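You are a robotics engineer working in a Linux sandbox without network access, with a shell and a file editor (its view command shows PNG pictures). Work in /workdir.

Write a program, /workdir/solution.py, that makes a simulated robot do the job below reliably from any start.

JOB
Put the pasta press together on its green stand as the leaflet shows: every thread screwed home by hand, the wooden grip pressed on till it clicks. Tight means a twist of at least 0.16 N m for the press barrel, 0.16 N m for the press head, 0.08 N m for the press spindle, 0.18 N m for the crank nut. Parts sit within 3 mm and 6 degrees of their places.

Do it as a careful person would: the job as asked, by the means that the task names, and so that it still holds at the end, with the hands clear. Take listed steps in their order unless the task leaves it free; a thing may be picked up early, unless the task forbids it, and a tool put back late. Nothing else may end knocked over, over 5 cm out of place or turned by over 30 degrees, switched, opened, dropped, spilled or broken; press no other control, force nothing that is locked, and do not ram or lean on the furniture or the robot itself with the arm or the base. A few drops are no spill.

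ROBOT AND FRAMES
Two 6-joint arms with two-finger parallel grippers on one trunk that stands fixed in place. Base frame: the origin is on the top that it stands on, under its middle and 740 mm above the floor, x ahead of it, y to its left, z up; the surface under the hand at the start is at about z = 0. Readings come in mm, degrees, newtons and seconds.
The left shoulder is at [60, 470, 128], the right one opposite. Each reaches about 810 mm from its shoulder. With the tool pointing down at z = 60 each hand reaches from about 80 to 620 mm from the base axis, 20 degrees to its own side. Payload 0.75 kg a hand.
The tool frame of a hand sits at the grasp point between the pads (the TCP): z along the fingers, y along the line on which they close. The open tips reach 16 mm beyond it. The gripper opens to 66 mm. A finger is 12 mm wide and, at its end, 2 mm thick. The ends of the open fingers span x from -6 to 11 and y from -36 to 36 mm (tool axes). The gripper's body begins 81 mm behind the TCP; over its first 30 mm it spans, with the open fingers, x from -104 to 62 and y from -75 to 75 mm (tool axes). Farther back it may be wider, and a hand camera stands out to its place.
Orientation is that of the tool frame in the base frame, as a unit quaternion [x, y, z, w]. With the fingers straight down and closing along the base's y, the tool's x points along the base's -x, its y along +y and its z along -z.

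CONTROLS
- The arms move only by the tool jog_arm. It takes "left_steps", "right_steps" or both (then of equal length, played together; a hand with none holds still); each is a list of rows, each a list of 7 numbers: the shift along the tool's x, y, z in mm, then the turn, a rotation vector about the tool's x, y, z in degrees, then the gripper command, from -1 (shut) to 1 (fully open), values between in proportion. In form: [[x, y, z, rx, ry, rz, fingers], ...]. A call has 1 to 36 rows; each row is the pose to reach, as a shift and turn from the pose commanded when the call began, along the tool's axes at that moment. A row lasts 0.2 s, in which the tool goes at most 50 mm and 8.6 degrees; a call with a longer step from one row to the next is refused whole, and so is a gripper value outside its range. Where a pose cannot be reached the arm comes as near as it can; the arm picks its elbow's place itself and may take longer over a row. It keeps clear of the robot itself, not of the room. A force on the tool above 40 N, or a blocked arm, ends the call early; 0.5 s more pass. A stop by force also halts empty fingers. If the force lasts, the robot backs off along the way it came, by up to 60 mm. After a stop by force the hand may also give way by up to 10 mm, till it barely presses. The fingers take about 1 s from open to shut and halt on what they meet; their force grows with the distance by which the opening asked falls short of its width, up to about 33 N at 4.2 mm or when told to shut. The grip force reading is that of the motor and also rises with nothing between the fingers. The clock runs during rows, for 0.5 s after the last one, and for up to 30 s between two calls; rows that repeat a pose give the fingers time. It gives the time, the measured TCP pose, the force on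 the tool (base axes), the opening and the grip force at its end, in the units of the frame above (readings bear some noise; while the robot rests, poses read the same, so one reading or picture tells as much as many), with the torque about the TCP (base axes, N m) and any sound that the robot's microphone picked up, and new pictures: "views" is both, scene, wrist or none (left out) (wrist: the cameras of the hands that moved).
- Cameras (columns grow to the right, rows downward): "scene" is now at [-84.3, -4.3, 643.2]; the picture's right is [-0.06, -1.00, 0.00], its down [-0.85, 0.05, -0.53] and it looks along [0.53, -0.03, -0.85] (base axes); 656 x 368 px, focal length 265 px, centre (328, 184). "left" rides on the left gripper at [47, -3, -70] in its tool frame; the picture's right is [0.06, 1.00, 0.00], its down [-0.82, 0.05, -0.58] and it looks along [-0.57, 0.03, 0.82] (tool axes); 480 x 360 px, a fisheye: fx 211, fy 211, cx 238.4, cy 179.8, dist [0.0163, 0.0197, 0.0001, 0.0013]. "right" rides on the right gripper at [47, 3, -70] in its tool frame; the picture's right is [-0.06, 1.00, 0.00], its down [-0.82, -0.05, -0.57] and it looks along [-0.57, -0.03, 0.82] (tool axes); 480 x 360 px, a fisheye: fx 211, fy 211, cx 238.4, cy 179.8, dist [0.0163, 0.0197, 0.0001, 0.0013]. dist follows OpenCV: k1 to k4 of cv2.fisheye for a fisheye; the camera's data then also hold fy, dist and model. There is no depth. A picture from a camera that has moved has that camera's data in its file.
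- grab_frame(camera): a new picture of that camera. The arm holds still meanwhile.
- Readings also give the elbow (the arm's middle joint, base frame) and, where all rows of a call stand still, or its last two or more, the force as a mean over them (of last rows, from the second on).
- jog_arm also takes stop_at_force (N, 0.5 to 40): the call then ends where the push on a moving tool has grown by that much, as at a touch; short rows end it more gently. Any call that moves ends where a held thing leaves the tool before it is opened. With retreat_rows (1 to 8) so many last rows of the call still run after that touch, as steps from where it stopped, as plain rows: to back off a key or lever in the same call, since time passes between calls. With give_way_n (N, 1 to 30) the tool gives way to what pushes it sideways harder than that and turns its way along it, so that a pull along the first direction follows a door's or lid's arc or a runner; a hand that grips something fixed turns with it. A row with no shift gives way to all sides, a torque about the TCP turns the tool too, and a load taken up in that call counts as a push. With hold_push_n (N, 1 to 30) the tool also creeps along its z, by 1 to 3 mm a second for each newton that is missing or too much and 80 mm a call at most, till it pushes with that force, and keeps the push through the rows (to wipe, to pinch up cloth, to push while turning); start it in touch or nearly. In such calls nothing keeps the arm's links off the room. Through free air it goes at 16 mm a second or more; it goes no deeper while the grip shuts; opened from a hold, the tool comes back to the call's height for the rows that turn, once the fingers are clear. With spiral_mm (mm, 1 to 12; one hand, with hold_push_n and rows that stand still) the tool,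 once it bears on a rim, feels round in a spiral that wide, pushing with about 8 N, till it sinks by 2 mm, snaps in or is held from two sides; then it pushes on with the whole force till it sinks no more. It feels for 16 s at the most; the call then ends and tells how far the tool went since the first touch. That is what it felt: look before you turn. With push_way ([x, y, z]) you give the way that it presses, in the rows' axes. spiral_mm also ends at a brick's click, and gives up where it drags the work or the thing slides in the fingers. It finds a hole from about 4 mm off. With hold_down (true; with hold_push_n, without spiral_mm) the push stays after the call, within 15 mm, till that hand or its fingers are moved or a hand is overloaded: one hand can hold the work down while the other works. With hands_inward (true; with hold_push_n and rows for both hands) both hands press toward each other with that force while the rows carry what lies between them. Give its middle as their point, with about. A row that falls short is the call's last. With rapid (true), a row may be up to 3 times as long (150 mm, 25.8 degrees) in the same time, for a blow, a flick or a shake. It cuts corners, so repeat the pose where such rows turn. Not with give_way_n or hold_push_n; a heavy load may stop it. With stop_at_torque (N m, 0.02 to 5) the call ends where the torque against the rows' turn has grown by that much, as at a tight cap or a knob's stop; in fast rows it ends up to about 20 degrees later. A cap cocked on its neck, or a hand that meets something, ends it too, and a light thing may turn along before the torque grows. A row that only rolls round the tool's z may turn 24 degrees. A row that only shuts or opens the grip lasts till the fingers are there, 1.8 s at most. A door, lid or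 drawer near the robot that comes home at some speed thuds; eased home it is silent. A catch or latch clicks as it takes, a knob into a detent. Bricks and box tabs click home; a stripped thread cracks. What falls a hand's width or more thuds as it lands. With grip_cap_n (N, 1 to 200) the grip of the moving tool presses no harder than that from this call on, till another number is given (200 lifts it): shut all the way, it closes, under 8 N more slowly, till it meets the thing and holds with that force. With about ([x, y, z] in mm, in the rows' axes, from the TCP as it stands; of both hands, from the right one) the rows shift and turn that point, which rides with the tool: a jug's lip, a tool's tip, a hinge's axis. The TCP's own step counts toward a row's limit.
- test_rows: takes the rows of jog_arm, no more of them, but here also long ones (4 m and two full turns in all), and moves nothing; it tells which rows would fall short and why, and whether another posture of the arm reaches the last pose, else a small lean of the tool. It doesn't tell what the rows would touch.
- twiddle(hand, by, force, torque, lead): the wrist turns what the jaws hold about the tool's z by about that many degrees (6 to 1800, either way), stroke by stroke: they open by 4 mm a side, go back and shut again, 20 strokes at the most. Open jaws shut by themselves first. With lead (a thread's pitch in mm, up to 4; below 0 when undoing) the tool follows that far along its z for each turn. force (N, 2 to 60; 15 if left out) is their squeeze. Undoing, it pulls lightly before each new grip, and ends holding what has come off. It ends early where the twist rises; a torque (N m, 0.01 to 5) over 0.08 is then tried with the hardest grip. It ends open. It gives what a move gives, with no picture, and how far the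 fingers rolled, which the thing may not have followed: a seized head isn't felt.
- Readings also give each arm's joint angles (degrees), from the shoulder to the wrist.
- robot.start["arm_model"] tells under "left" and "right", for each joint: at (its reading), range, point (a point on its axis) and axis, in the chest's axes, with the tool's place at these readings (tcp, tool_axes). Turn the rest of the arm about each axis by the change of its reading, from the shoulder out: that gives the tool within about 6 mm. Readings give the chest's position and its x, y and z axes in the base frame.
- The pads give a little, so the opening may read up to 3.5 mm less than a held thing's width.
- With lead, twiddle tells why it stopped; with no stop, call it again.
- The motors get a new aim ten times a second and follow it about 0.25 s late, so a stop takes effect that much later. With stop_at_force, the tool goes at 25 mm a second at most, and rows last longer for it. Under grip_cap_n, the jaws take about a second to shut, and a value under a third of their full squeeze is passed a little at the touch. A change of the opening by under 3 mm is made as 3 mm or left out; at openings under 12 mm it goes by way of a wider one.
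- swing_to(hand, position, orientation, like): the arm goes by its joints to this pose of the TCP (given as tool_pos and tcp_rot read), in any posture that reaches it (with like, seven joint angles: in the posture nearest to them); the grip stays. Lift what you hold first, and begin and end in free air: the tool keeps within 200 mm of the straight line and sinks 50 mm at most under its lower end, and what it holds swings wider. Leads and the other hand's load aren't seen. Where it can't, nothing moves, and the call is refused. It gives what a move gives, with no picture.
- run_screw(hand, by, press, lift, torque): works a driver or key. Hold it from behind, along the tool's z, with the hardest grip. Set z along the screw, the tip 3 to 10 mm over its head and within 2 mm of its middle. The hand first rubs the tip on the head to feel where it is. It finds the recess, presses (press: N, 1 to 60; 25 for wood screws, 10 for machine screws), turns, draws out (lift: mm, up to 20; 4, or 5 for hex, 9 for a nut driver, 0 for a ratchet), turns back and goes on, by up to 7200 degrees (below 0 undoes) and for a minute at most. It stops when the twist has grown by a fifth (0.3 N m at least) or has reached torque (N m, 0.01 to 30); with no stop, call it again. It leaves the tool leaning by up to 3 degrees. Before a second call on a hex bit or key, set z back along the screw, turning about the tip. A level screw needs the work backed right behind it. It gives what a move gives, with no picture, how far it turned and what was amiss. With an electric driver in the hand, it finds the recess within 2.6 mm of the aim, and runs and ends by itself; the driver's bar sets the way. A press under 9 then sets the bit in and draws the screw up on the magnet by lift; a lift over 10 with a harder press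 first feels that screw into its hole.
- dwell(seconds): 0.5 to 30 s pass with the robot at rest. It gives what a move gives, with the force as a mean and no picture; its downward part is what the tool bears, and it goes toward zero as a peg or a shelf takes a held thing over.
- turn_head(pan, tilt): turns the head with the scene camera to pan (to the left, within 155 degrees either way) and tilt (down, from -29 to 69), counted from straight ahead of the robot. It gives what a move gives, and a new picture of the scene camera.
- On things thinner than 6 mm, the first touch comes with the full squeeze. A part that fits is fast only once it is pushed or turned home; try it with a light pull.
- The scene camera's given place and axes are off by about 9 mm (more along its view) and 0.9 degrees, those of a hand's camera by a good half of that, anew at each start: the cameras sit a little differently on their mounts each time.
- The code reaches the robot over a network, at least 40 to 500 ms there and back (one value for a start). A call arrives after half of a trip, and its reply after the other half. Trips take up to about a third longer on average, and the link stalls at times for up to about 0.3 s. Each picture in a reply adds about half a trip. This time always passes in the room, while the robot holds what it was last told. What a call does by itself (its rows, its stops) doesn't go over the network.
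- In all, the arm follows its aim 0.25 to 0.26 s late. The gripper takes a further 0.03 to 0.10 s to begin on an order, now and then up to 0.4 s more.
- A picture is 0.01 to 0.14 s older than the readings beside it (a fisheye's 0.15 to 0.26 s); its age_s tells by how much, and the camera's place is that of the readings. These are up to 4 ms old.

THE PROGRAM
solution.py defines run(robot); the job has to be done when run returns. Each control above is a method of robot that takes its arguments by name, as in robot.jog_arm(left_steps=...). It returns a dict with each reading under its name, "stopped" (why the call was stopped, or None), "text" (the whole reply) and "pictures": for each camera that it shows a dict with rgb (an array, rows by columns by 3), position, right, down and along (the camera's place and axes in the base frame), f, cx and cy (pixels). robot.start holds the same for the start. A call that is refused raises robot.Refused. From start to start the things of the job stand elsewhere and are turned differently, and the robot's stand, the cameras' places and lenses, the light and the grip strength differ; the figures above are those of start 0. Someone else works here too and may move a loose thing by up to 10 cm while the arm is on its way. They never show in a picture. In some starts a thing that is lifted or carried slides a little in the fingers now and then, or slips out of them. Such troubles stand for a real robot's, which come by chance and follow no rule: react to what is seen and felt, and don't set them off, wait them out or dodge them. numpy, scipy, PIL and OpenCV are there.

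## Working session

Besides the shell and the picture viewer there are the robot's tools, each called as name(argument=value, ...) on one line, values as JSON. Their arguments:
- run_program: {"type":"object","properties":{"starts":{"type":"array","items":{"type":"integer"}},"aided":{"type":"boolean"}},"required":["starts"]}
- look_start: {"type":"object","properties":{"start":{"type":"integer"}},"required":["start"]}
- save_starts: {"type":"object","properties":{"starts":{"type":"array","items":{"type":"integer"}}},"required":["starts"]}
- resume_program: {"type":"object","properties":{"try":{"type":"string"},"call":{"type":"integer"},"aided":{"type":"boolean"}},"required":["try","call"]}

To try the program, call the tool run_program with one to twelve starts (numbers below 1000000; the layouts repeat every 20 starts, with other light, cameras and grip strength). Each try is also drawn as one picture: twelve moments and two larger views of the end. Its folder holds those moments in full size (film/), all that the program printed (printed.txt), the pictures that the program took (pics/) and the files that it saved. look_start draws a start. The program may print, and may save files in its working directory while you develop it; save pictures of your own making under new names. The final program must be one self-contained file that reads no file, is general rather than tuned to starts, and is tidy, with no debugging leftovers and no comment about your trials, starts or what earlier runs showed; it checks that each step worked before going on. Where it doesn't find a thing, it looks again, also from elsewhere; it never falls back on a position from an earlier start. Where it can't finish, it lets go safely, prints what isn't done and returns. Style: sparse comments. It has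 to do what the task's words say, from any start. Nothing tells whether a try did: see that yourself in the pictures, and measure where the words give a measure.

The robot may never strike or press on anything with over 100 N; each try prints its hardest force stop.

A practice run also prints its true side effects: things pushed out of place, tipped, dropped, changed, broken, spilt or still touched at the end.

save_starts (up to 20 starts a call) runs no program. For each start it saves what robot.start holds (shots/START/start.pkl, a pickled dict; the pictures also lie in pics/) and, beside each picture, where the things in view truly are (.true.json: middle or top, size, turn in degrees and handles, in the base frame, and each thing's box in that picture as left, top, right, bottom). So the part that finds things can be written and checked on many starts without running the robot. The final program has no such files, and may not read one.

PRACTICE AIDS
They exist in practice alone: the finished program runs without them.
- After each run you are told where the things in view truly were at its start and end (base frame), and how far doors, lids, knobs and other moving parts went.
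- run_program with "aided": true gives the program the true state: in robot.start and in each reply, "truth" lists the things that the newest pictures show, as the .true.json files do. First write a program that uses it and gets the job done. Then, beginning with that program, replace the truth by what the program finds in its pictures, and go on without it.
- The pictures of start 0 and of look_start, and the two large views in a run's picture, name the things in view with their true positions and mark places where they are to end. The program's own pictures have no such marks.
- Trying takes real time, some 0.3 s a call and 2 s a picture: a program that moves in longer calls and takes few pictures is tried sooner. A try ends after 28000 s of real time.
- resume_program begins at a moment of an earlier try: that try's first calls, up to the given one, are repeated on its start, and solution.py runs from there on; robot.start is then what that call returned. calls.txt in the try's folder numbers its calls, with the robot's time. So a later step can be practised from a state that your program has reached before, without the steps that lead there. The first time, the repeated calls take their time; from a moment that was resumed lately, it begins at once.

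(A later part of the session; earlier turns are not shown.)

```bash
cd /workdir; cat dev/m4_motion.py
```

```text
from m3_vision import *


# ---------------------------------------------------------------- motion

class Trouble(Exception):
    """A step did not go as planned."""


class DeadEnd(Exception):
    """The job cannot be finished."""


class Room:
    """Where things are believed to be."""

    def __init__(self):
        self.poses, self.last_seen, self.heard = {}, {}, ''
        self.low, self.high = np.array([-700.0, -565, 0]), np.array([680.0, 565, 2000])
        self.fixtures = [(SHAPES['mast'], frame())] + [(SHAPES['foot'], frame(shoulder(h) * [1, 1, 0])) for h in SIDE]

    def bodies(self, skip=()):
        return self.fixtures + [(SHAPES[name], T) for name, T in self.poses.items() if name not in skip]

    def cover(self, skip=()):
        """The bodies that hide whatever lies on a floor."""
        return self.bodies(['stand', 'holder', *skip]) + [(SHAPES['bridge'], self.poses['stand'])]

    def floor(self, X):
        """The height of the table, the stand's plate or the holder under these points."""
        plate = (np.abs(carry(inv(self.poses['stand']), X)[..., :2]) < [59, 87]).all(-1)
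        holder = 'holder' in self.poses and np.linalg.norm((X - self.poses['holder'][:3, 3])[..., :2], axis=-1) < 31
        return 10.2 * plate + 32.0 * holder

    def forget(self, name):
        self.last_seen[name] = carry(self.poses.pop(name), SHAPES[name].middle)

    def clearance(self, X, skip=(), table=True, most=40, extra=(), margins=True):
        low, high = X.min(0), X.max(0)
        least = min(*(low - self.low), *(self.high - high), most) if table else most
        for shape, T in [*self.bodies(skip), *extra]:
            middle = carry(T, shape.middle)
            if np.linalg.norm(middle - np.clip(middle, low, high)) < shape.size + least:
                near = X[((X - middle) ** 2).sum(1) < (shape.size + max(least, 0)) ** 2]
                if len(near):
                    least = min(least, shape.distance(carry(inv(T), near)).min() - margins * shape.margin)
        return least


OPEN = 66.0
SAG = np.array([0, 0.95, 0.48, 0, 0, 0]) * DEG
FRICTION = np.array([0.15, 0.6, 0.4, 0.18, 0.18, 0.18]) * DEG
NIMBLE = np.array([0.4, 0, 0, 1, 1, 0])
TWISTY = np.array([0.1, 0.1, 0.1, 0.6, 0.6, 1])
STILL = np.eye(4)


def slide(A, B, step, turn=6.0):
    """Poses along the straight way from A to B, without A."""
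    twist = between(A, B)
    n = int(max(np.linalg.norm(twist[:3]) / step, np.linalg.norm(twist[3:]) / DEG / turn)) + 1
    return [nudged(A, twist * i / n) for i in range(1, n + 1)]


def camera_pose(picture):
    axes = Rotation.from_matrix(np.transpose([picture['right'], picture['down'], picture['along']]))
    return frame(picture['position'], axes.as_matrix())


class Arm:
    """One arm. Poses are true ones; joint errors, sag and friction are made up for in the commands."""

    def __init__(self, robot, room, hand):
        self.robot, self.room, self.hand, self.other = robot, room, hand, None
        self.nominal, self.links = Linkage(hand), Linkage(hand)
        self.errors, self.trim, self.way = np.zeros(15), np.zeros(6), np.zeros(6)
        self.opening, self.view, self.parked, self.failed = OPEN, None, False, []
        self.held, self.grasp, self.width = None, None, 0.0
        self.note(robot.start)
        self.mount = inv(self.read_pose) @ camera_pose(robot.start['pictures'][hand])
        self.aim = self.read_joints
        self.command = self.nominal.forward(self.aim - 0.7 * self.lag(self.aim))

    def correct(self, errors):
        self.aim = self.aim + errors[:6] - self.errors[:6]
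        self.errors, self.links = errors, Linkage(self.hand, errors[12:])

    def note(self, reply):
        h = self.hand
        self.read_pose = frame(reply[h + '_tool_pos'], Rotation.from_quat(reply[h + '_tcp_rot']).as_matrix())
        self.read_joints, self.gap = self.nominal.inverse(self.read_pose), reply[h + '_finger_gap']
        self.force = np.array(reply.get(h + '_mean force', reply[h + '_contact_force']))
        self.torque, self.stopped = np.array(reply[h + '_wrist_torque']), reply.get('stopped')
        self.text = reply.get('text', '')
        self.room.heard += f" {reply.get('heard') or ''}"

    @property
    def joints(self):
        return self.read_joints + self.errors[:6]

    @property
    def tool(self):
        return self.links.forward(self.joints)

    @property
    def target(self):
        return self.links.forward(self.aim)

    @property
    def load(self):
        """The pose of the held part."""
        return self.tool @ inv(self.grasp)

    @property
    def foot(self):
        """The held part's origin in the tool's frame."""
        return inv(self.grasp)[:3, 3]

    def bodies(self, load=True):
        tool, at, _ = self.links.chain(self.joints)
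        x, y, z = unit(at[4] - at[2])
        forearm = frame(at[2], pointing(np.arctan2(y, x), np.arccos(-z)))
        own = [(GRIPPER, tool), (fingers(round(self.gap)), tool), (SHAPES['forearm'], forearm)]
        return own + [(SHAPES[self.held], self.load)] if self.held and load else own

    def lag(self, q):
        """How far the joints come to rest from their command, by weight and by friction."""
        reach = np.linalg.norm((self.links.forward(q)[:3, 3] - shoulder(self.hand))[:2])
        return (SAG - FRICTION * self.way) * [1, reach / 450, 1, 1, 1, 1]

    def commanded(self, q):
        self.way = np.clip(self.way + (q - self.aim) / (0.1 * DEG), -1, 1)
        self.aim = q
        return self.nominal.forward(q - self.errors[:6] - self.lag(q) + self.trim)

    def play(self, path, opening=None, hold=0, look=False, **options):
        """Runs a path of joint vectors, one a row."""
        self.opening = self.opening if opening is None else opening
        steps, last = [], self.command
        for q in list(path) + [path[-1] if len(path) else self.aim] * max(hold, 2 * look):
            steps += [(T, q, self.way) for T in slide(last, self.commanded(q), 49, 8.5)]
            last = steps[-1][0]
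        for first in range(0, len(steps), 36):
            batch, start = steps[first:first + 36], self.command
            rows = [between(STILL, inv(start) @ T) / [1, 1, 1, DEG, DEG, DEG] for T, _, _ in batch]
            rows = [[*row.round(3).tolist(), float(2 * self.opening / OPEN - 1)] for row in rows]
            if look and first + 36 >= len(steps):
                options['views'] = 'wrist'
            reply = self.robot.jog_arm(**{self.hand + '_steps': rows}, **options)
            self.note(reply)
            self.command = batch[-1][0]
            if self.stopped:
                self.resume(start, batch)
                break
            if 'out of reach' in self.text:
                short = np.abs(self.joints - batch[-1][1]).max() > 4 * DEG
                self.anchor()
                if short:
                    raise Trouble(f'the {self.hand} arm falls short')
        if self.held and self.gap < 5:
            name, self.held = self.held, None
            self.room.last_seen[name] = self.tool[:3, 3]
            raise Trouble(f'the {name} slipped out of the fingers')
        if self.held and self.gap < self.width - 8:
            self.grasp, self.width = inv(shifted(self.load, -18 * UP)) @ self.tool, self.gap
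            raise Trouble(f'the {self.held} has slid far in the fingers')
        if look:
            self.look(reply.get('pictures'))

    def look(self, pictures=None):
        """An idle arm creeps, so its pose is taken anew from the picture."""
        picture = (pictures or self.robot.grab_frame(camera=self.hand)['pictures'])[self.hand]
        self.read_joints = self.nominal.inverse(camera_pose(picture) @ inv(self.mount))
        self.view = View(self, picture)

    def resume(self, start, batch):
        """After a stop the command stands where the tool got to along the rows."""
        ways = [(T, q, way) for before, (after, q, way) in zip([start] + [step[0] for step in batch], batch)
                for T in slide(before, after, 0.5, 0.5)]
        self.command, _, self.way = min(ways, key=lambda step: np.linalg.norm(
            between(step[0], self.read_pose) * [1, 1, 1, 300, 300, 300]))
        if 'now the measured one' in self.text:
            self.command = self.read_pose
        self.aim = self.joints

    def anchor(self):
        """Reckons the command anew from the readings."""
        self.aim, self.trim = self.joints, np.zeros(6)
        self.command = self.commanded(self.aim)

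    def follow(self, poses, **options):
        self.play([self.links.inverse(T) for T in poses], **options)

    def line(self, T, step=12.0, **options):
        self.follow(slide(self.target, T, step), **options)

    def grip(self, opening, **options):
        self.play([], opening, hold=max(1, options.pop('hold', 0)), **options)

    def cloud(self, opening=None):
        parts = [GRIPPER.cloud, fingers(round(self.opening if opening is None else opening)).cloud]
        if self.held:
            parts.append(carry(inv(self.grasp), SHAPES[self.held].cloud))
        return np.vstack(parts)

    def clearance(self, path, cloud, extra=()):
        """The least distance of hand and arm from the room's things along a path of joint vectors."""
        chains = [self.links.chain(q) for q in path]
        hand = np.vstack([carry(T, cloud) for T, _, _ in chains])
        forearm = np.vstack([np.linspace(at[2], at[4], 8) for _, at, _ in chains])
        heel = np.array([self.links.heel(q) for q in path])
        return min(self.room.clearance(hand, extra=extra), self.room.clearance(forearm, most=78, extra=extra) - 38,
                   self.room.clearance(heel, most=65) - 25)

    def sweep(self, a, b, step=32.0):
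        """Joint vectors from a to b, eased in and out, without a."""
        poses = [self.links.forward(q) for q in np.linspace(a, b, 7)]
        twists = np.array([between(A, B) for A, B in zip(poses, poses[1:])])
        rate = np.maximum(np.linalg.norm(twists[:, :3], axis=1) / step, np.linalg.norm(twists[:, 3:], axis=1) / DEG / 7.6)
        n = int(6 * rate.max()) + 1
        pace = np.cumsum([0.5] + [1] * (n - 1) + [0.5, 0.15])
        return [a + (b - a) * t for t in pace / pace[-1]]

    def route(self, T, opening=None):
        """A path of joint vectors to T, round whatever is in the way, or None."""
        start, goal, other = self.aim, self.links.inverse(T), self.other.bodies()
        cloud = self.cloud(max(self.opening, opening or 0))
        ends = [(self.links.forward(q)[:3, 3], self.clearance([q], cloud, other)) for q in (start, goal)]

        def free(a, b, margin):
            for q in self.sweep(a, b, 12 + margin / 2):
                at = self.links.forward(q)[:3, 3]
                need = min(margin, *(room - 1 + margin / 80 * np.linalg.norm(at - end) for end, room in ends))
                if self.clearance([q], cloud, other) < need:
                    return False
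            return True

        def aside(q, by, back=0, twist=0):
            pose = backed(shifted(self.links.forward(q), by), back)
            return np.clip(self.links.inverse(pose) + twist, JOINT_LOW, JOINT_HIGH)

        def joined(stops):
            return [q for a, b in zip(stops, stops[1:]) for q in self.sweep(a, b)]

        def exposure(stops):
            """Least for a short way just above the things on the table, from where a load would not fall far."""
            return sum(140 + abs(self.links.forward(q)[2, 3] - 110) for q in joined([start, *stops, goal]))

        rng, detours = np.random.default_rng(0), [[], [np.r_[goal[0], start[1:]]], [np.r_[start[0], goal[1:]]]]
        for by in (50, 100, 170):
            detours += [[aside((start + goal) / 2, by * UP)], [aside(goal, 0, by)], [aside(start, 0, by)],
                        [aside(start, by * UP), aside(goal, by * UP)]]
        if self.held and not free(start, goal, 20):
            for shares in [(0.5,), (0.3, 0.7)] * 100:
                by = rng.normal((0, 0, 30), (80, 80, 40))
                detours.append([aside(start + (goal - start) * t, rng.normal(by, 20)) for t in shares])
            detours.sort(key=exposure)
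        for stops in detours:
            if all(free(a, b, 20) for a, b in zip([start] + stops, stops + [goal])):
                return joined([start, *stops, goal])

        # Grow random branches from both ends until two of them can be joined.
        trees = [[start]], [[goal]]
        for turn in range(500):
            mine, theirs, margin = trees[turn % 2], trees[1 - turn % 2], 16 if turn < 150 else 9
            branch = mine[rng.integers(len(mine)) // rng.integers(1, 3)]
            q = aside(branch[-1], rng.normal((0, 0, 30), 40), rng.uniform(0, 50), rng.normal(0, 0.3, 6) * TWISTY)
            if free(branch[-1], q, margin):
                mine.append(branch + [q])
                near = min(theirs, key=lambda way: np.linalg.norm(way[-1] - q) + 0.2 * len(way))
                if free(q, near[-1], margin):
                    return joined((branch + [q] + near[::-1])[::-1 if turn % 2 else 1])
        return None

    def travel(self, T, **options):
        path = self.route(T, options.get('opening'))
        if path is None:
            raise Trouble(f'the {self.hand} arm has no free way')
        self.trim, self.parked = np.zeros(6), False
        self.play(path, **options)
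        if not self.stopped:
            self.anchor()
        if self.stopped or np.linalg.norm(between(self.tool, T)[:3]) > 25:
            raise Trouble(f'the {self.hand} arm was stopped on its way')

    def draw_back(self):
        """Moves up or back if that gives the hand more room."""
        def room(T):
            path = [self.links.inverse(pose) for pose in slide(self.tool, T, 15)]
            grazes = self.clearance(path, GRIPPER.cloud) < min(6, self.clearance([self.joints], GRIPPER.cloud) - 1)
            return -np.inf if grazes or leeway(path[-1]) < -5 * DEG else min(35, self.clearance(path[-1:], self.cloud()))

        best = max([self.tool, shifted(self.tool, 45 * UP), backed(self.tool, 35), shifted(self.tool, 20 * UP)], key=room)
        self.line(best, 6)

    def steer(self, point, by):
        """The change of base and wrist joints that shifts a point of the tool sideways."""
        tool, at, axes = self.links.chain(self.aim)
        J = np.cross(axes, carry(tool, point) - at).T[:2] * NIMBLE
        return J.T @ np.linalg.solve(J @ J.T + 100 * np.eye(2), by[:2]) * NIMBLE

    def settle(self, T, point, across=1.0, height=2.0):
        """Corrects the command until a point of the tool is where it would be at T.
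        Shoulder and elbow move in jerks, so the last bit is left to the other joints."""
        goal = self.links.inverse(T)
        for turn in range(7):
            miss = carry(T, point) - carry(self.tool, point)
            aside, tilt = np.linalg.norm(miss[:2]), np.linalg.norm(between(self.tool, T)[3:])
            rough = turn < 4 and (aside > 4 or abs(miss[2]) > height or tilt > 2 * DEG)
            if self.stopped or self.force[2] > 15 and miss[2] < -5:
                raise Trouble(f'the {self.hand} hand has come down on something')
            if not rough and aside < across or self.force[2] > 15:
                break
            self.amend(0.8 * (goal - self.joints) if rough else 0.85 * self.steer(point, miss))
            self.trim, self.aim = self.trim + self.aim - goal, goal
            self.play([], hold=1)
        self.trim, self.aim = self.trim + self.aim - goal, goal

    def amend(self, change):
        self.way, self.trim = np.clip(self.way + change / (0.1 * DEG), -1, 1), self.trim + change

    def lower(self, T, point, step=1.8):
        """Sinks in short steps until a point of the tool is as low as it would be at T, steering it into line."""
        for _ in range(12):
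            miss = carry(T, point) - carry(self.tool, point)
            if miss[2] > -step / 2:
                break
            self.amend(0.7 * self.steer(point, miss))
            self.follow([shifted(self.target, -step * UP)])
```

```bash
cd /workdir; cat dev/m5_survey.py
```

```text
from m4_motion import *


# ---------------------------------------------------------------- looking round

ALL_ROUND = np.arange(0, 360, 6) * DEG


class Cell:
    """The two arms and what they know of the room."""

    def __init__(self, robot):
        self.robot, self.room = robot, Room()
        self.arms = [Arm(robot, self.room, hand) for hand in SIDE]
        self.views = []
        self.arms[0].other, self.arms[1].other = self.arms[::-1]

    def park(self, arm):
        side = SIDE[arm.hand]
        arm.travel(frame((280, 435 * side, 250), pointing(-9 * DEG * side, 10 * DEG)))
        arm.parked = True

    def use(self, arm):
        """Clears the other arm away, unless it holds something."""
        if not arm.other.parked and not arm.other.held:
            self.park(arm.other)

    def look_at(self, arm, X, distance, elevation, swing=0, past=()):
        """A view with X in the free part of the picture, from about this side and past these bodies, or None."""
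        to = X - shoulder(arm.hand)
        for lower, extra in () if arm.held else product((0, 12, -12, 25), (0, -20, 20, -45, 45, -80, 80)):
            azimuth, down = np.arctan2(to[1], to[0]) + (swing + extra) * DEG, min(elevation - lower, 90) * DEG
            R = pointing(azimuth, 77 * DEG - down)
            eye = X - distance * rz(azimuth) @ [np.cos(down), 0, -np.sin(down)]
            T = frame(eye - R @ arm.mount[:3, 3], R)
            q = arm.links.inverse(T)
            if leeway(q) < 0 or any(shape.distance(carry(inv(at), np.linspace(X, eye, 20)[2:])).min() < 3 for shape, at in past):
                continue
            if arm.clearance([q], arm.cloud(OPEN), arm.other.bodies() if arm.other.held else ()) > 30:
                self.use(arm)
                if arm.route(T, OPEN):
                    with suppress(Trouble):
                        arm.travel(T, opening=OPEN, look=True)
                        return arm.view
                    arm.draw_back()
                    break
        return None

    def overview(self, arm, lane):
        self.use(arm)
        for x, lean in ((390, 22), (290, 3), (190, -10)):
            T = frame((x, lane * SIDE[arm.hand], 250), pointing(0, lean * DEG))
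            q = arm.links.inverse(T)
            if leeway(q) > 0 and arm.clearance([q], arm.cloud()) > 10:
                arm.travel(T, opening=OPEN, look=True)
                self.views.append(arm.view)

    def find_stand(self):
        for lane in (200, 90, 310):
            first = len(self.views)
            for arm in self.arms:
                self.overview(arm, lane)
            fits = [fit for fit in map(spot_stand, self.views[first:]) if fit and fit.score > 0.6 and fit.count > 60]
            if fits:
                return fits
        raise Trouble('the green stand is nowhere to be seen')

    def survey(self):
        """Finds the stand, and calibrates both arms on it and on their own fingertips."""
        poses = self.room.poses
        poses['leaflet'] = frame((440, 0, 0))
        fits = self.find_stand()
        tips = [Fit(view, fingertips(view.gap), view.tool, spread(5, 0.7), reach=24, hidden=False) for view in self.views]
        tips = [fit for fit in tips if fit.score > 0.8]
        best = max(fits, key=lambda fit: fit.score * fit.count).pose
        poses['stand'] = frame(best[:3, 3] * [1, 1, 0], rz(wrap(yaw_of(best), np.pi)))
        fits = [fit for fit in fits if np.linalg.norm(between(fit.pose, best)[:2]) < 70]
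        for fit in fits:
            fit.pose = fit.pose @ frame(R=rz(np.pi * round((yaw_of(fit.pose) - yaw_of(poses['stand'])) / np.pi)))
        for arm in self.arms[::-1]:
            for distance, elevation, swing in ((300, 65, 0), (240, 75, 70), (200, 45, 45), (230, 35, 0), (200, 50, -45),
                                               (240, 75, -80), (190, 65, -10)):
                poses['stand'] = self.recalibrate(fits, tips)
                view = self.look_at(arm, poses['stand'][:3, 3] + 35 * UP, distance, elevation, swing)
                if view:
                    self.views.append(view)
                    fit = Fit(view, SHAPES['stand'], poses['stand'], spread(8, 3), reach=12)
                    fit = fit if fit.score > 0.7 else spot_stand(view)
                    if fit and fit.score > 0.7 and abs(between(fit.pose, poses['stand'])[5]) < 0.3:
                        fits.append(fit)
        poses['stand'] = self.recalibrate(fits, tips)
        fits = [Fit(view, SHAPES['stand'], poses['stand'], spread(4, 1)) for view in self.views]
        fits = [fit for fit in fits if fit.score > 0.7 and fit.count > 40]
        if any(sum(fit.view.arm is arm for fit in fits) < 3 for arm in self.arms):
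            raise Trouble('the cameras cannot be calibrated on the stand')
        poses['stand'] = self.recalibrate(fits, tips)
        self.room.low[:2], self.room.high[:2] = poses['stand'][:2, 3] + [(-1000, -695), (380, 695)]
        leaflet = spot_leaflet(self.views[:8], self.room.bodies(['leaflet']))
        if leaflet is not None:
            poses['leaflet'] = leaflet
        self.locate(list(LOOSE), self.views)

    def recalibrate(self, fits, tips):
        stand = calibrate(self.arms, self.room.poses['stand'], fits, tips)
        for view in self.views:
            view.place()
        return stand

    def confirm(self, name, pose, views, slack=1.0):
        """The likeness of a thing at about this pose over the views that show the place, and its fitted pose."""
        shape, others, good, marks = SHAPES[name], self.room.bodies([name]), [], []
        middle = carry(pose, shape.middle)
        if name == 'spindle':
            yaw = np.arctan2(pose[1, 2], pose[0, 2])
            return spot_spindle(views, self.room.cover([name]), self.room.floor, middle[:2], (5 * slack,) * 2,
                                yaw + np.linspace(-5, 5, 7) * slack * DEG, 1.0)
        basis = spread((2 * slack, 2 * slack, 0.8), (0.3, 0.3, 3 * slack), about=middle - pose[:3, 3])
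        for view in views:
            far = np.linalg.norm(middle - view.eye)
            if far < 480 and view.inside(view.project(middle)):
                fit = Fit(view, shape, pose, basis, others, reach=12 if far < 100 * slack else 6)
                like, part = likeness(name, fit)
                if part > 0.4:
                    marks.append((like, (part / far) ** 2))
                    good += [fit] * int(like > 0.45)
        return (np.average([m[0] for m in marks], weights=[m[1] for m in marks]) if marks else None,
                fuse(good) if good else pose)

    def locate(self, names, views, least=0.66):
        """Enters those of the things into the room that the views show in a place not yet taken."""
        poses, others = self.room.poses, self.room.bodies()
        frees = [view.free(others) for view in views]
        for name in sorted(names, key=lambda name: (name == 'spindle', -SHAPES[name].size)):
            if name == 'spindle':
                score, pose = spot_spindle(views, self.room.bodies(), self.room.floor, (280, 0), (330, 520), ALL_ROUND)
                if score > 0.68:
                    poses[name] = pose
                continue
            found = [c for view, free in zip(views, frees) for c in spot(view, name, others, free)]
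            tried = []
            for like, fit in sorted(found, key=lambda c: -c[0]):
                ends = carry(fit.pose, [(0, 0, 0), 2 * fit.shape.middle])
                fresh = all(np.abs(ends - earlier).max() > 12 for _, _, earlier in tried)
                near = name not in poses or np.linalg.norm((fit.pose - poses[name])[:3, 3]) < 140
                if like > 0.45 and len(tried) < 4 and fresh and near and self.room.clearance(ends.mean(0)[None], table=False) > 0:
                    score, pose = self.confirm(name, fit.pose, views)
                    tried.append((score or 0, pose, ends))
            score, pose, _ = max(tried, key=lambda t: t[0], default=(0, None, None))
            if score > least:
                poses[name] = pose

    def view_of(self, X, distance, elevation, swing):
        """An unhindered view of a place by the nearer hand or else the other, or None."""
        arms = sorted(self.arms, key=lambda arm: -SIDE[arm.hand] * X[1])
        past = [(shape, T) for shape, T in self.room.bodies() if shape.distance(carry(inv(T), X[None]))[0] > 0]
        return next(filter(None, (self.look_at(arm, X, distance, elevation, swing, past) for arm in arms)), None)

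    def examine(self, name, place):
        """Looks closely at a place, and enters a thing into the room if it lies there, in whatever way."""
        room, views = self.room, []
        for elevation, swing in ((85, 0), (55, 50), (55, -50), (45, 0)):
            view = len(views) < 3 and self.view_of(place + 14 * UP, 190, elevation, swing)
            if view and all(np.linalg.norm(view.eye - other.eye) > 30 for other in views):
                views.append(view)
        if not views:
            return False
        if name == 'spindle':
            like, pose = spot_spindle(views, room.cover(), room.floor, place[:2], (25, 25), ALL_ROUND, 1.5)
        else:
            view, slope = max(views, key=lambda view: unit(view.eye - place)[2]), np.zeros(3)
            centres = [ground.mean(0) for ground in blots(view, name, view.free(room.cover()), place[2] + 16, 0.6)]
            centre = min(centres, key=lambda centre: np.linalg.norm(centre - place), default=np.inf)
            if np.linalg.norm(centre - place) < 55:
                slope = (view.eye - centre) / (view.eye - centre)[2] - UP
                level = room.floor(centre) if place[2] < 40 else place[2]
                place = centre + (slope + UP) * (level - centre[2])
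            like, pose = spot_anyhow(views, name, room.bodies(), place, slope)
        if like > 0.62:
            room.poses[name] = pose
        return like > 0.62

    def hints(self, name, view, cover):
        """Places in a view where a thing may be."""
        if name == 'spindle':
            score, pose = spot_spindle([view], cover, self.room.floor, view.eye[:2], (260, 260), ALL_ROUND)
            centres = [carry(pose, SHAPES[name].middle)] * int(score > 0.55)
        else:
            centres = [ground.mean(0) for ground in blots(view, name, cv2.erode(view.free(cover), np.ones((5, 5))), 16, 0.6)]
        return [np.r_[X[:2], self.room.floor(X)] for X in centres]

    def search(self, name):
        """Looks the table over for a thing, outward from where it was last seen."""
        room, examined = self.room, []
        near = room.last_seen.get(name, room.poses['stand'][:3, 3]) * [1, 1, 0]
        grid = np.array([(x, y, 22.0) for x in range(-30, 671, 50) for y in range(-500, 551, 50)])
        for distance, swing in ((270, 0), (200, 60)):
            todo = np.array([room.clearance(X[None], ['holder'], table=False) > 5 for X in grid])
            while todo.any():
                index = np.argmin(np.linalg.norm(grid - near, axis=1) + 1e6 * ~todo)
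                view, todo[index] = self.view_of(grid[index], distance, 82, swing), False
                if view is None:
                    continue
                self.locate([other for other in LOOSE if other not in room.poses and other != name], [view])
                for place in sorted(self.hints(name, view, room.cover()), key=lambda X: np.linalg.norm(X - near))[:3]:
                    if all(np.linalg.norm(place - other) > 25 for other in examined):
                        examined.append(place)
                        if self.examine(name, place):
                            return
                free = cv2.erode(view.free(room.cover()), np.ones((25, 25)))
                seen = sample(free, view.project(grid)[:, None])[:, 0, 0] > 0.9
                todo &= ~seen | (np.linalg.norm(grid - view.eye, axis=1) > 1.35 * distance)
            examined.clear()
        raise DeadEnd(f'the {name} is nowhere to be seen')
```

```bash
cd /workdir; cat dev/m6_handling.py
```

```text
from m5_survey import *


# ---------------------------------------------------------------- picking up and putting down

PAD = np.array([2.0, 0.0, 10.0])
STEEPEST = 52

# Where the pads take a part, as (width, height up its axis): when it stands, when it lies, and if need be.
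HOLDS = {
    'die': [(40.6, 14), (40.6, 13), (40.6, 8)],
    'barrel': [(44, 78), (44, 50), (45, 94), (58, 6)],
    'piston': [(36.8, 45), (36.8, 42), (36.8, 15)],
    'head': [(56.5, 11), (56.5, 11)],
    'spindle': [(24.2, 50), (24.2, 50), (12.5, 25), (10.5, 67)],
    'nut': [(24, 10.5), (24, 10), (24, 6)],
    'grip': [(23.2, 38), (23.2, 38), (18, 9)],
}
CRANK_HOLDS = [(17.5, frame((25, 0, 9.5))), (17.5, frame((48, 0, 9.5))), (9, frame((42, 0, 4.5), rx(90 * DEG)))]
CRANK_SETTINGS = [(0,), (-62,), (0, 50), (0, -50)]

# The tool's pose in the part's frame, the width held, the fingers' lean from the part's axis, their opening before.
Grasp = namedtuple('Grasp', 'pose width lean opening')


def hand_at(point, azimuth, lean, roll=0.0):
    """The tool's pose with the pads at a point."""
    R = pointing(azimuth, lean) @ rz(roll)
    return frame(point - R @ PAD, R)


def heading(T):
    """The azimuth that a tool's fingers lean toward."""
    return np.arctan2(-T[0, 1], T[1, 1])


def steepness(T):
    """Degrees by which a tool's fingers are off straight down."""
    return 180 - tilt_of(T) / DEG


def tidy(name, T):
    """A resting part's pose with its free turn fixed: x along the base's if it stands, else downward."""
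    tilt = tilt_of(T) / DEG
    if name == 'crank':
        return frame(T[:3, 3], rz(yaw_of(T))) if tilt < 8 else T
    if not 8 < tilt < 172:
        return frame(T[:3, 3], ry(np.pi * (tilt > 90)))
    return frame(T[:3, 3], rz(np.arctan2(T[1, 2], T[0, 2])) @ ry(tilt * DEG))


@lru_cache(None)
def family(name, lying, shifting):
    """All grasps that may seat a part, or that may at least shift it."""
    if name == 'crank':
        holds, azimuths = (CRANK_HOLDS, (0, 180)) if shifting else (CRANK_HOLDS[:1], (0,))
    else:
        holds = [(width, frame(z * UP)) for width, z in (HOLDS[name] if shifting else [HOLDS[name][lying]])]
        azimuths = range(0, 360, 15)
    leans = range(0, 181, 10) if shifting else range(0, 36, 5) if name == 'crank' else range(15, 76, 5)
    found = []
    for (width, at), lean, roll in product(holds, leans, (0, 180) if shifting else (0,)):
        poses = [at @ hand_at(0, azimuth * DEG, lean * DEG, roll * DEG) for azimuth in azimuths]
        if SHAPES[name].distance(carry(poses[0], fingers(round(width + 5)).cloud)).min() > 0:
            found += [Grasp(T, width, lean, min(OPEN, width + 18)) for T in poses]
    return found


def setting(name, grasp):
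    """The best way to set a part down in a grasp, as (cost, its pose). From the odd ones the crank tips over flat."""
    options = []
    for rank, way in enumerate(CRANK_SETTINGS if name == 'crank' else LOOSE[name][1][:2]):
        for spin in (0,) if name == 'crank' else np.array([0, np.pi]) - heading(grasp):
            rest = at_rest(name, *way) @ frame(R=rz(spin))
            steep = steepness(rest @ grasp)
            if steep < 100:
                rest[2, 3] += max(0, 1 - carry(rest @ grasp, fingers(30).cloud)[:, 2].min())
                low = carry(rest @ grasp, GRIPPER.cloud)[:, 2].min() < 9 or steep > STEEPEST + 3
                options.append((3 * min(rank, 1) + rank + (steep / 60) ** 2 + 20 * low, rest))
    return min(options, key=lambda option: option[0], default=(np.inf, None))


def grasps(name, pose, floor, shifting):
    """(cost, grasp) for those grasps of a resting part that come from above and stay off the floor."""
    tilt, down, found = tilt_of(pose) / DEG, -pose[2, :3], []
    for grasp in family(name, int(tilt > 45), shifting):
        steep, across = steepness(pose @ grasp.pose), grasp.pose[:3, 1]
        skew = abs(np.arcsin(down @ across)) / DEG
        if steep > STEEPEST or skew > 46:
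            continue
        for cost, opening in ((0, grasp.opening), (0.7, min(OPEN, grasp.width + 8))):
            room = carry(pose @ grasp.pose, fingers(round(opening)).cloud)[:, 2].min() - floor
            sink = min(room - 0.3, grasp.width / 7 * np.sin(tilt * DEG))
            if sink < -2:
                continue
            T = shifted(grasp.pose, sink * (down - across * (down @ across)))
            if shifting:
                cost += (steep / 45) ** 2 + ((carry(T, PAD) - SHAPES[name].middle) ** 2).sum() / 40 ** 2 + setting(name, T)[0]
            else:
                cost += ((grasp.lean - 20 - 0.39 * tilt) / 25) ** 2
            found.append((cost + (skew / 18) ** 2, grasp._replace(pose=T, opening=opening)))
    return found


def strain(arm, poses):
    """How near an arm comes to its joints' limits, or to a grasp that has failed; infinite beyond the limits."""
    path = np.array([arm.links.inverse(T) for T in poses])
    slack = np.minimum(path - JOINT_LOW, JOINT_HIGH - path).min(0)
    if slack.min() < 0:
        return np.inf
    return ((np.clip(1 - slack / (20 * DEG), 0, 1) ** 2).sum() + (path ** 2).max(0) @ [0, 0, 0, 0.3, 0, 0.03]
            + sum(np.abs(path[0] - q).max() < 8 * DEG for q in arm.failed))


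def approach(T):
    return [backed(T, by) for by in (0, 25, 60)]


class Handler(Cell):
    def __init__(self, robot):
        super().__init__(robot)
        self.built = []

    def crowding(self, arm, poses, opening, skip):
        """How near a hand comes to other things in these poses; infinite if too near."""
        body = arm.clearance([arm.links.inverse(T) for T in poses], GRIPPER.cloud)
        if body < 7:
            return np.inf
        cloud = np.vstack([carry(T, fingers(round(opening)).cloud) for T in poses])
        tips = self.room.clearance(cloud, skip, table=False, margins=False)
        return np.inf if tips < -1 else max(0, 1 - body / 30) + max(0, 1 - tips / 12) + max(0, 3 - tips)

    def cheapest(self, options, skip=()):
        """The best of (cost, arm, the hand's poses, its opening, result), as (cost, arm, result), or None."""
        options = [(cost + strain(arm, poses), arm, poses, *rest) for cost, arm, poses, *rest in options if cost < np.inf]
        best = None
        for cost, arm, poses, opening, result in sorted(options, key=lambda option: option[0]):
            if cost >= (best[0] if best else np.inf):
                break
            cost += self.crowding(arm, poses, opening, skip)
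            if cost < (best[0] if best else np.inf):
                best = (cost, arm, result)
        return best

    def best_grasp(self, name, pose, onward=None):
        """The best hand and grasp for a part; onward(arm, grasp) is the cost of what follows."""
        floor = self.room.floor(carry(pose, SHAPES[name].middle))
        options = [(cost + (onward(arm, grasp) if onward else 0), arm, approach(pose @ grasp.pose), grasp.opening, grasp)
                   for cost, grasp in grasps(name, pose, floor, onward is None) for arm in self.arms]
        return self.cheapest(options, [name])

    def refit(self, arm, name, slack):
        """Checks a part's place in the arm's last view, and looks for it there if it has gone."""
        poses = self.room.poses
        like, pose = self.confirm(name, poses[name], [arm.view], slack)
        if like is not None and like > 0.55:
            poses[name] = tidy(name, pose)
            return
        self.room.forget(name)
        self.locate([name], [arm.view], 0.82)
        raise Trouble(f'the {name} is not where it was')

    def glance(self, arm, name):
        """Notes other things that have turned up in the arm's last view."""
        self.locate([other for other in LOOSE if other not in (name, 'spindle', *self.built)], [arm.view], 0.72)

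    def in_hand(self, arm):
        """Measures how the held part sits in the fingers, in the arm's last view."""
        name, tool = arm.held, arm.view.tool
        pad, axes, others, fits = carry(tool, PAD), tool[:3, :3], self.room.bodies([name]), []
        for pivot, slip in [(0, 0)] + [(p, s) for s in (0, 6, -6) for p in (10, -10, 22, -22, 0, 36, -36)]:
            guess = tool @ frame(PAD, ry(pivot * DEG)) @ frame(-PAD) @ inv(arm.grasp)
            guess = shifted(guess, -slip * guess[:3, 2])
            basis = spread(np.array([1.5, 0.5, 1.5]), np.array([0.7, 3.0, 0.7]), axes, about=pad - guess[:3, 3])
            fits.append(Fit(arm.view, SHAPES[name], guess, basis, others, reach=12))
            if fits[0].score > 0.75 and fits[0].surprise < 3:
                break
        fit = max(fits, key=lambda fit: fit.score)
        if fit.score < 0.65:
            raise Trouble(f'the {name} cannot be made out in the fingers')
        arm.grasp = inv(fit.pose) @ tool
        return fit

    def pick(self, arm, name, grasp):
        poses = self.room.poses
        self.use(arm)
        arm.failed.append(arm.links.inverse(poses[name] @ grasp.pose))
        arm.travel(backed(poses[name] @ grasp.pose, 60), opening=grasp.opening, look=True)
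        self.refit(arm, name, 2)
        self.glance(arm, name)
        if self.crowding(arm, approach(poses[name] @ grasp.pose)[:2], arm.opening, [name]) == np.inf:
            raise Trouble(f'something is in the way of the {name}')
        arm.line(backed(poses[name] @ grasp.pose, 22), 9, look=True)
        self.refit(arm, name, 1)
        T = poses[name] @ grasp.pose
        arm.settle(backed(T, 20), PAD, 1.5, 4)
        arm.line(shifted(T, UP), 4)
        arm.settle(T, PAD, 1.0, 1.5)
        arm.grip(0)
        part = poses[name]
        self.room.forget(name)
        if abs(arm.gap - grasp.width) > 3.5:
            raise Trouble(f'the fingers missed the {name}')
        held = inv(arm.tool) @ part
        held[1, 3] -= carry(held, carry(grasp.pose, PAD))[1]
        arm.held, arm.grasp, arm.width = name, inv(held), arm.gap
        off = shifted(T, 12 * UP)
        arm.follow(slide(T, off, 4) + slide(off, backed(off, 45), 9), look=True)
        self.in_hand(arm)
        arm.failed.pop()

    def free_place(self, arm, name, onward):
        """A clear place on the table for the held part, from which its next grasp is a good one."""
        here, rest, best, tried = arm.load[:2, 3], setting(name, arm.grasp)[1], (np.inf, None), 0
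        spots = sorted(((x, y) for x in range(130, 451, 40) for y in range(-280, 361, 40)),
                       key=lambda spot: np.linalg.norm(spot - here) + 2 * np.hypot(spot[0] - 230, spot[1]))
        for spot in spots if rest is not None else ():
            if (np.linalg.norm(spot - self.room.poses['stand'][:2, 3]) < 135
                    or self.room.clearance(np.array([[*spot, 10.0]]), table=False) < 35):
                continue
            for yaw in np.arange(0, 360, 30) * DEG:
                pose = frame((*spot, 0), rz(yaw)) @ rest
                cost = strain(arm, approach(pose @ arm.grasp))
                if cost > min(best[0], 2) or self.room.clearance(carry(pose, SHAPES[name].cloud), table=False) < 22:
                    continue
                cost += self.crowding(arm, approach(pose @ arm.grasp), min(OPEN, arm.width + 14), [name])
                if cost < best[0]:
                    then = self.best_grasp(name, tidy(name, pose), onward)
                    best = min(best, (cost + (then[0] if then else 6), pose), key=lambda option: option[0])
            tried += best[1] is not None
            if best[0] < 1.2 + 0.3 * tried:
                break
        if best[1] is None:
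            raise Trouble(f'there is no free place for the {name}')
        return best[1]

    def put_down(self, arm, onward=None):
        """Sets the held part on the table, if it can in the way it usually rests."""
        name = arm.held
        for _ in range(3):
            pose = self.free_place(arm, name, onward)
            arm.travel(shifted(pose @ arm.grasp, 50 * UP), look=True)
            with suppress(Trouble):
                self.in_hand(arm)
            self.glance(arm, name)
            if self.room.clearance(carry(pose, SHAPES[name].cloud), table=False) > 15:
                break
        T = pose @ arm.grasp
        arm.line(shifted(T, 8 * UP), 8)
        arm.settle(shifted(T, 7 * UP), PAD, 3, 2)
        arm.line(shifted(T, -1.5 * UP), 2.5)
        self.room.poses[name] = tidy(name, frame((*arm.load[:2, 3], pose[2, 3]), pose[:3, :3]))
        self.let_go(arm, backed(T, 55))
        if name == 'crank' and tilt_of(pose) > 8 * DEG:
            self.room.forget(name)

    def let_go(self, arm, away):
        arm.held = None
        arm.grip(min(OPEN, arm.width + 14))
        arm.line(away, 8, look=True)

    def resting(self, name):
        """A part's pose, after a search if it is not known."""
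        poses = self.room.poses
        if name not in poses:
            self.search(name)
        poses[name] = tidy(name, poses[name])
        return poses[name]

    def pushes(self, name):
        """Options for pushing a part 45 mm along the table with the shut fingertips."""
        room, shape, pose = self.room, SHAPES[name], self.room.poses[name]
        cloud, middle = carry(pose, shape.cloud), carry(pose, shape.middle)
        for angle in np.arange(0, 360, 20) * DEG:
            way = rz(angle)[:, 0]
            gaps = [room.clearance(cloud + by * way, [name], table=False) for by in (0, 12, 25, 45)]
            if min(gaps) < min(gaps[0], 0) - 1.5:
                continue
            then = self.best_grasp(name, shifted(pose, 45 * way))
            cost = min(then[0] if then else 12, 12) - gaps[-1] / 10
            for extra, z in ((0, room.floor(middle) + 5.5), (1, cloud[:, 2].max() - 4)):
                X = np.r_[middle[:2], z] - 100 * way
                reach = shape.enter(carry(inv(pose), X), (way @ pose[:3, :3])[None])[0]
                for azimuth, lean in product(range(0, 360, 30), (10, 25, 40)) if reach < np.inf else ():
                    R = pointing(azimuth * DEG, lean * DEG)
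                    T = frame(X + (reach - 9) * way - R @ (3.8, 0, 16), R)
                    if shape.distance(carry(inv(pose) @ T, fingers(0).cloud)).min() > 1:
                        path = [shifted(T, 45 * UP), T, shifted(T, 52 * way)]
                        yield from ((cost + extra + (lean / 50) ** 2, arm, path, 0, path) for arm in self.arms)

    def nudge(self, name):
        plan = self.cheapest(self.pushes(name), [name])
        if plan is None:
            self.room.forget(name)
            raise Trouble(f'no hand can take the {name} where it lies')
        _, arm, (over, behind, end) = plan
        self.use(arm)
        arm.travel(over, opening=0)
        arm.line(shifted(behind, 2 * UP), 5)
        arm.settle(behind, PAD, 2.0, 1.5)
        arm.line(end, 2.5)
        self.room.poses[name][:3, 3] += end[:3, 3] - behind[:3, 3]
        self.room.forget(name)
        arm.line(shifted(end, 45 * UP), 8)

    def shift(self, name, onward=None):
        """Moves a part to a better place on the table."""
        plan = self.best_grasp(name, self.resting(name))
        if plan is None:
            return self.nudge(name)
        self.pick(plan[1], name, plan[2])
        self.put_down(plan[1], onward)

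    def fetch(self, name, onward):
        """Takes a part in a grasp that suits what follows, by way of the table if need be. Returns the arm."""
        for patience in (1.5, 3.0, np.inf, np.inf, np.inf):
            pose = self.resting(name)
            plan = self.best_grasp(name, pose, onward)
            detour = None if plan and plan[0] < patience else self.best_grasp(name, pose)
            if plan and (detour is None or plan[0] < detour[0] + patience - 0.3):
                self.pick(plan[1], name, plan[2])
                return plan[1]
            self.shift(name, onward)
        raise Trouble(f'the {name} cannot be taken the right way')
```

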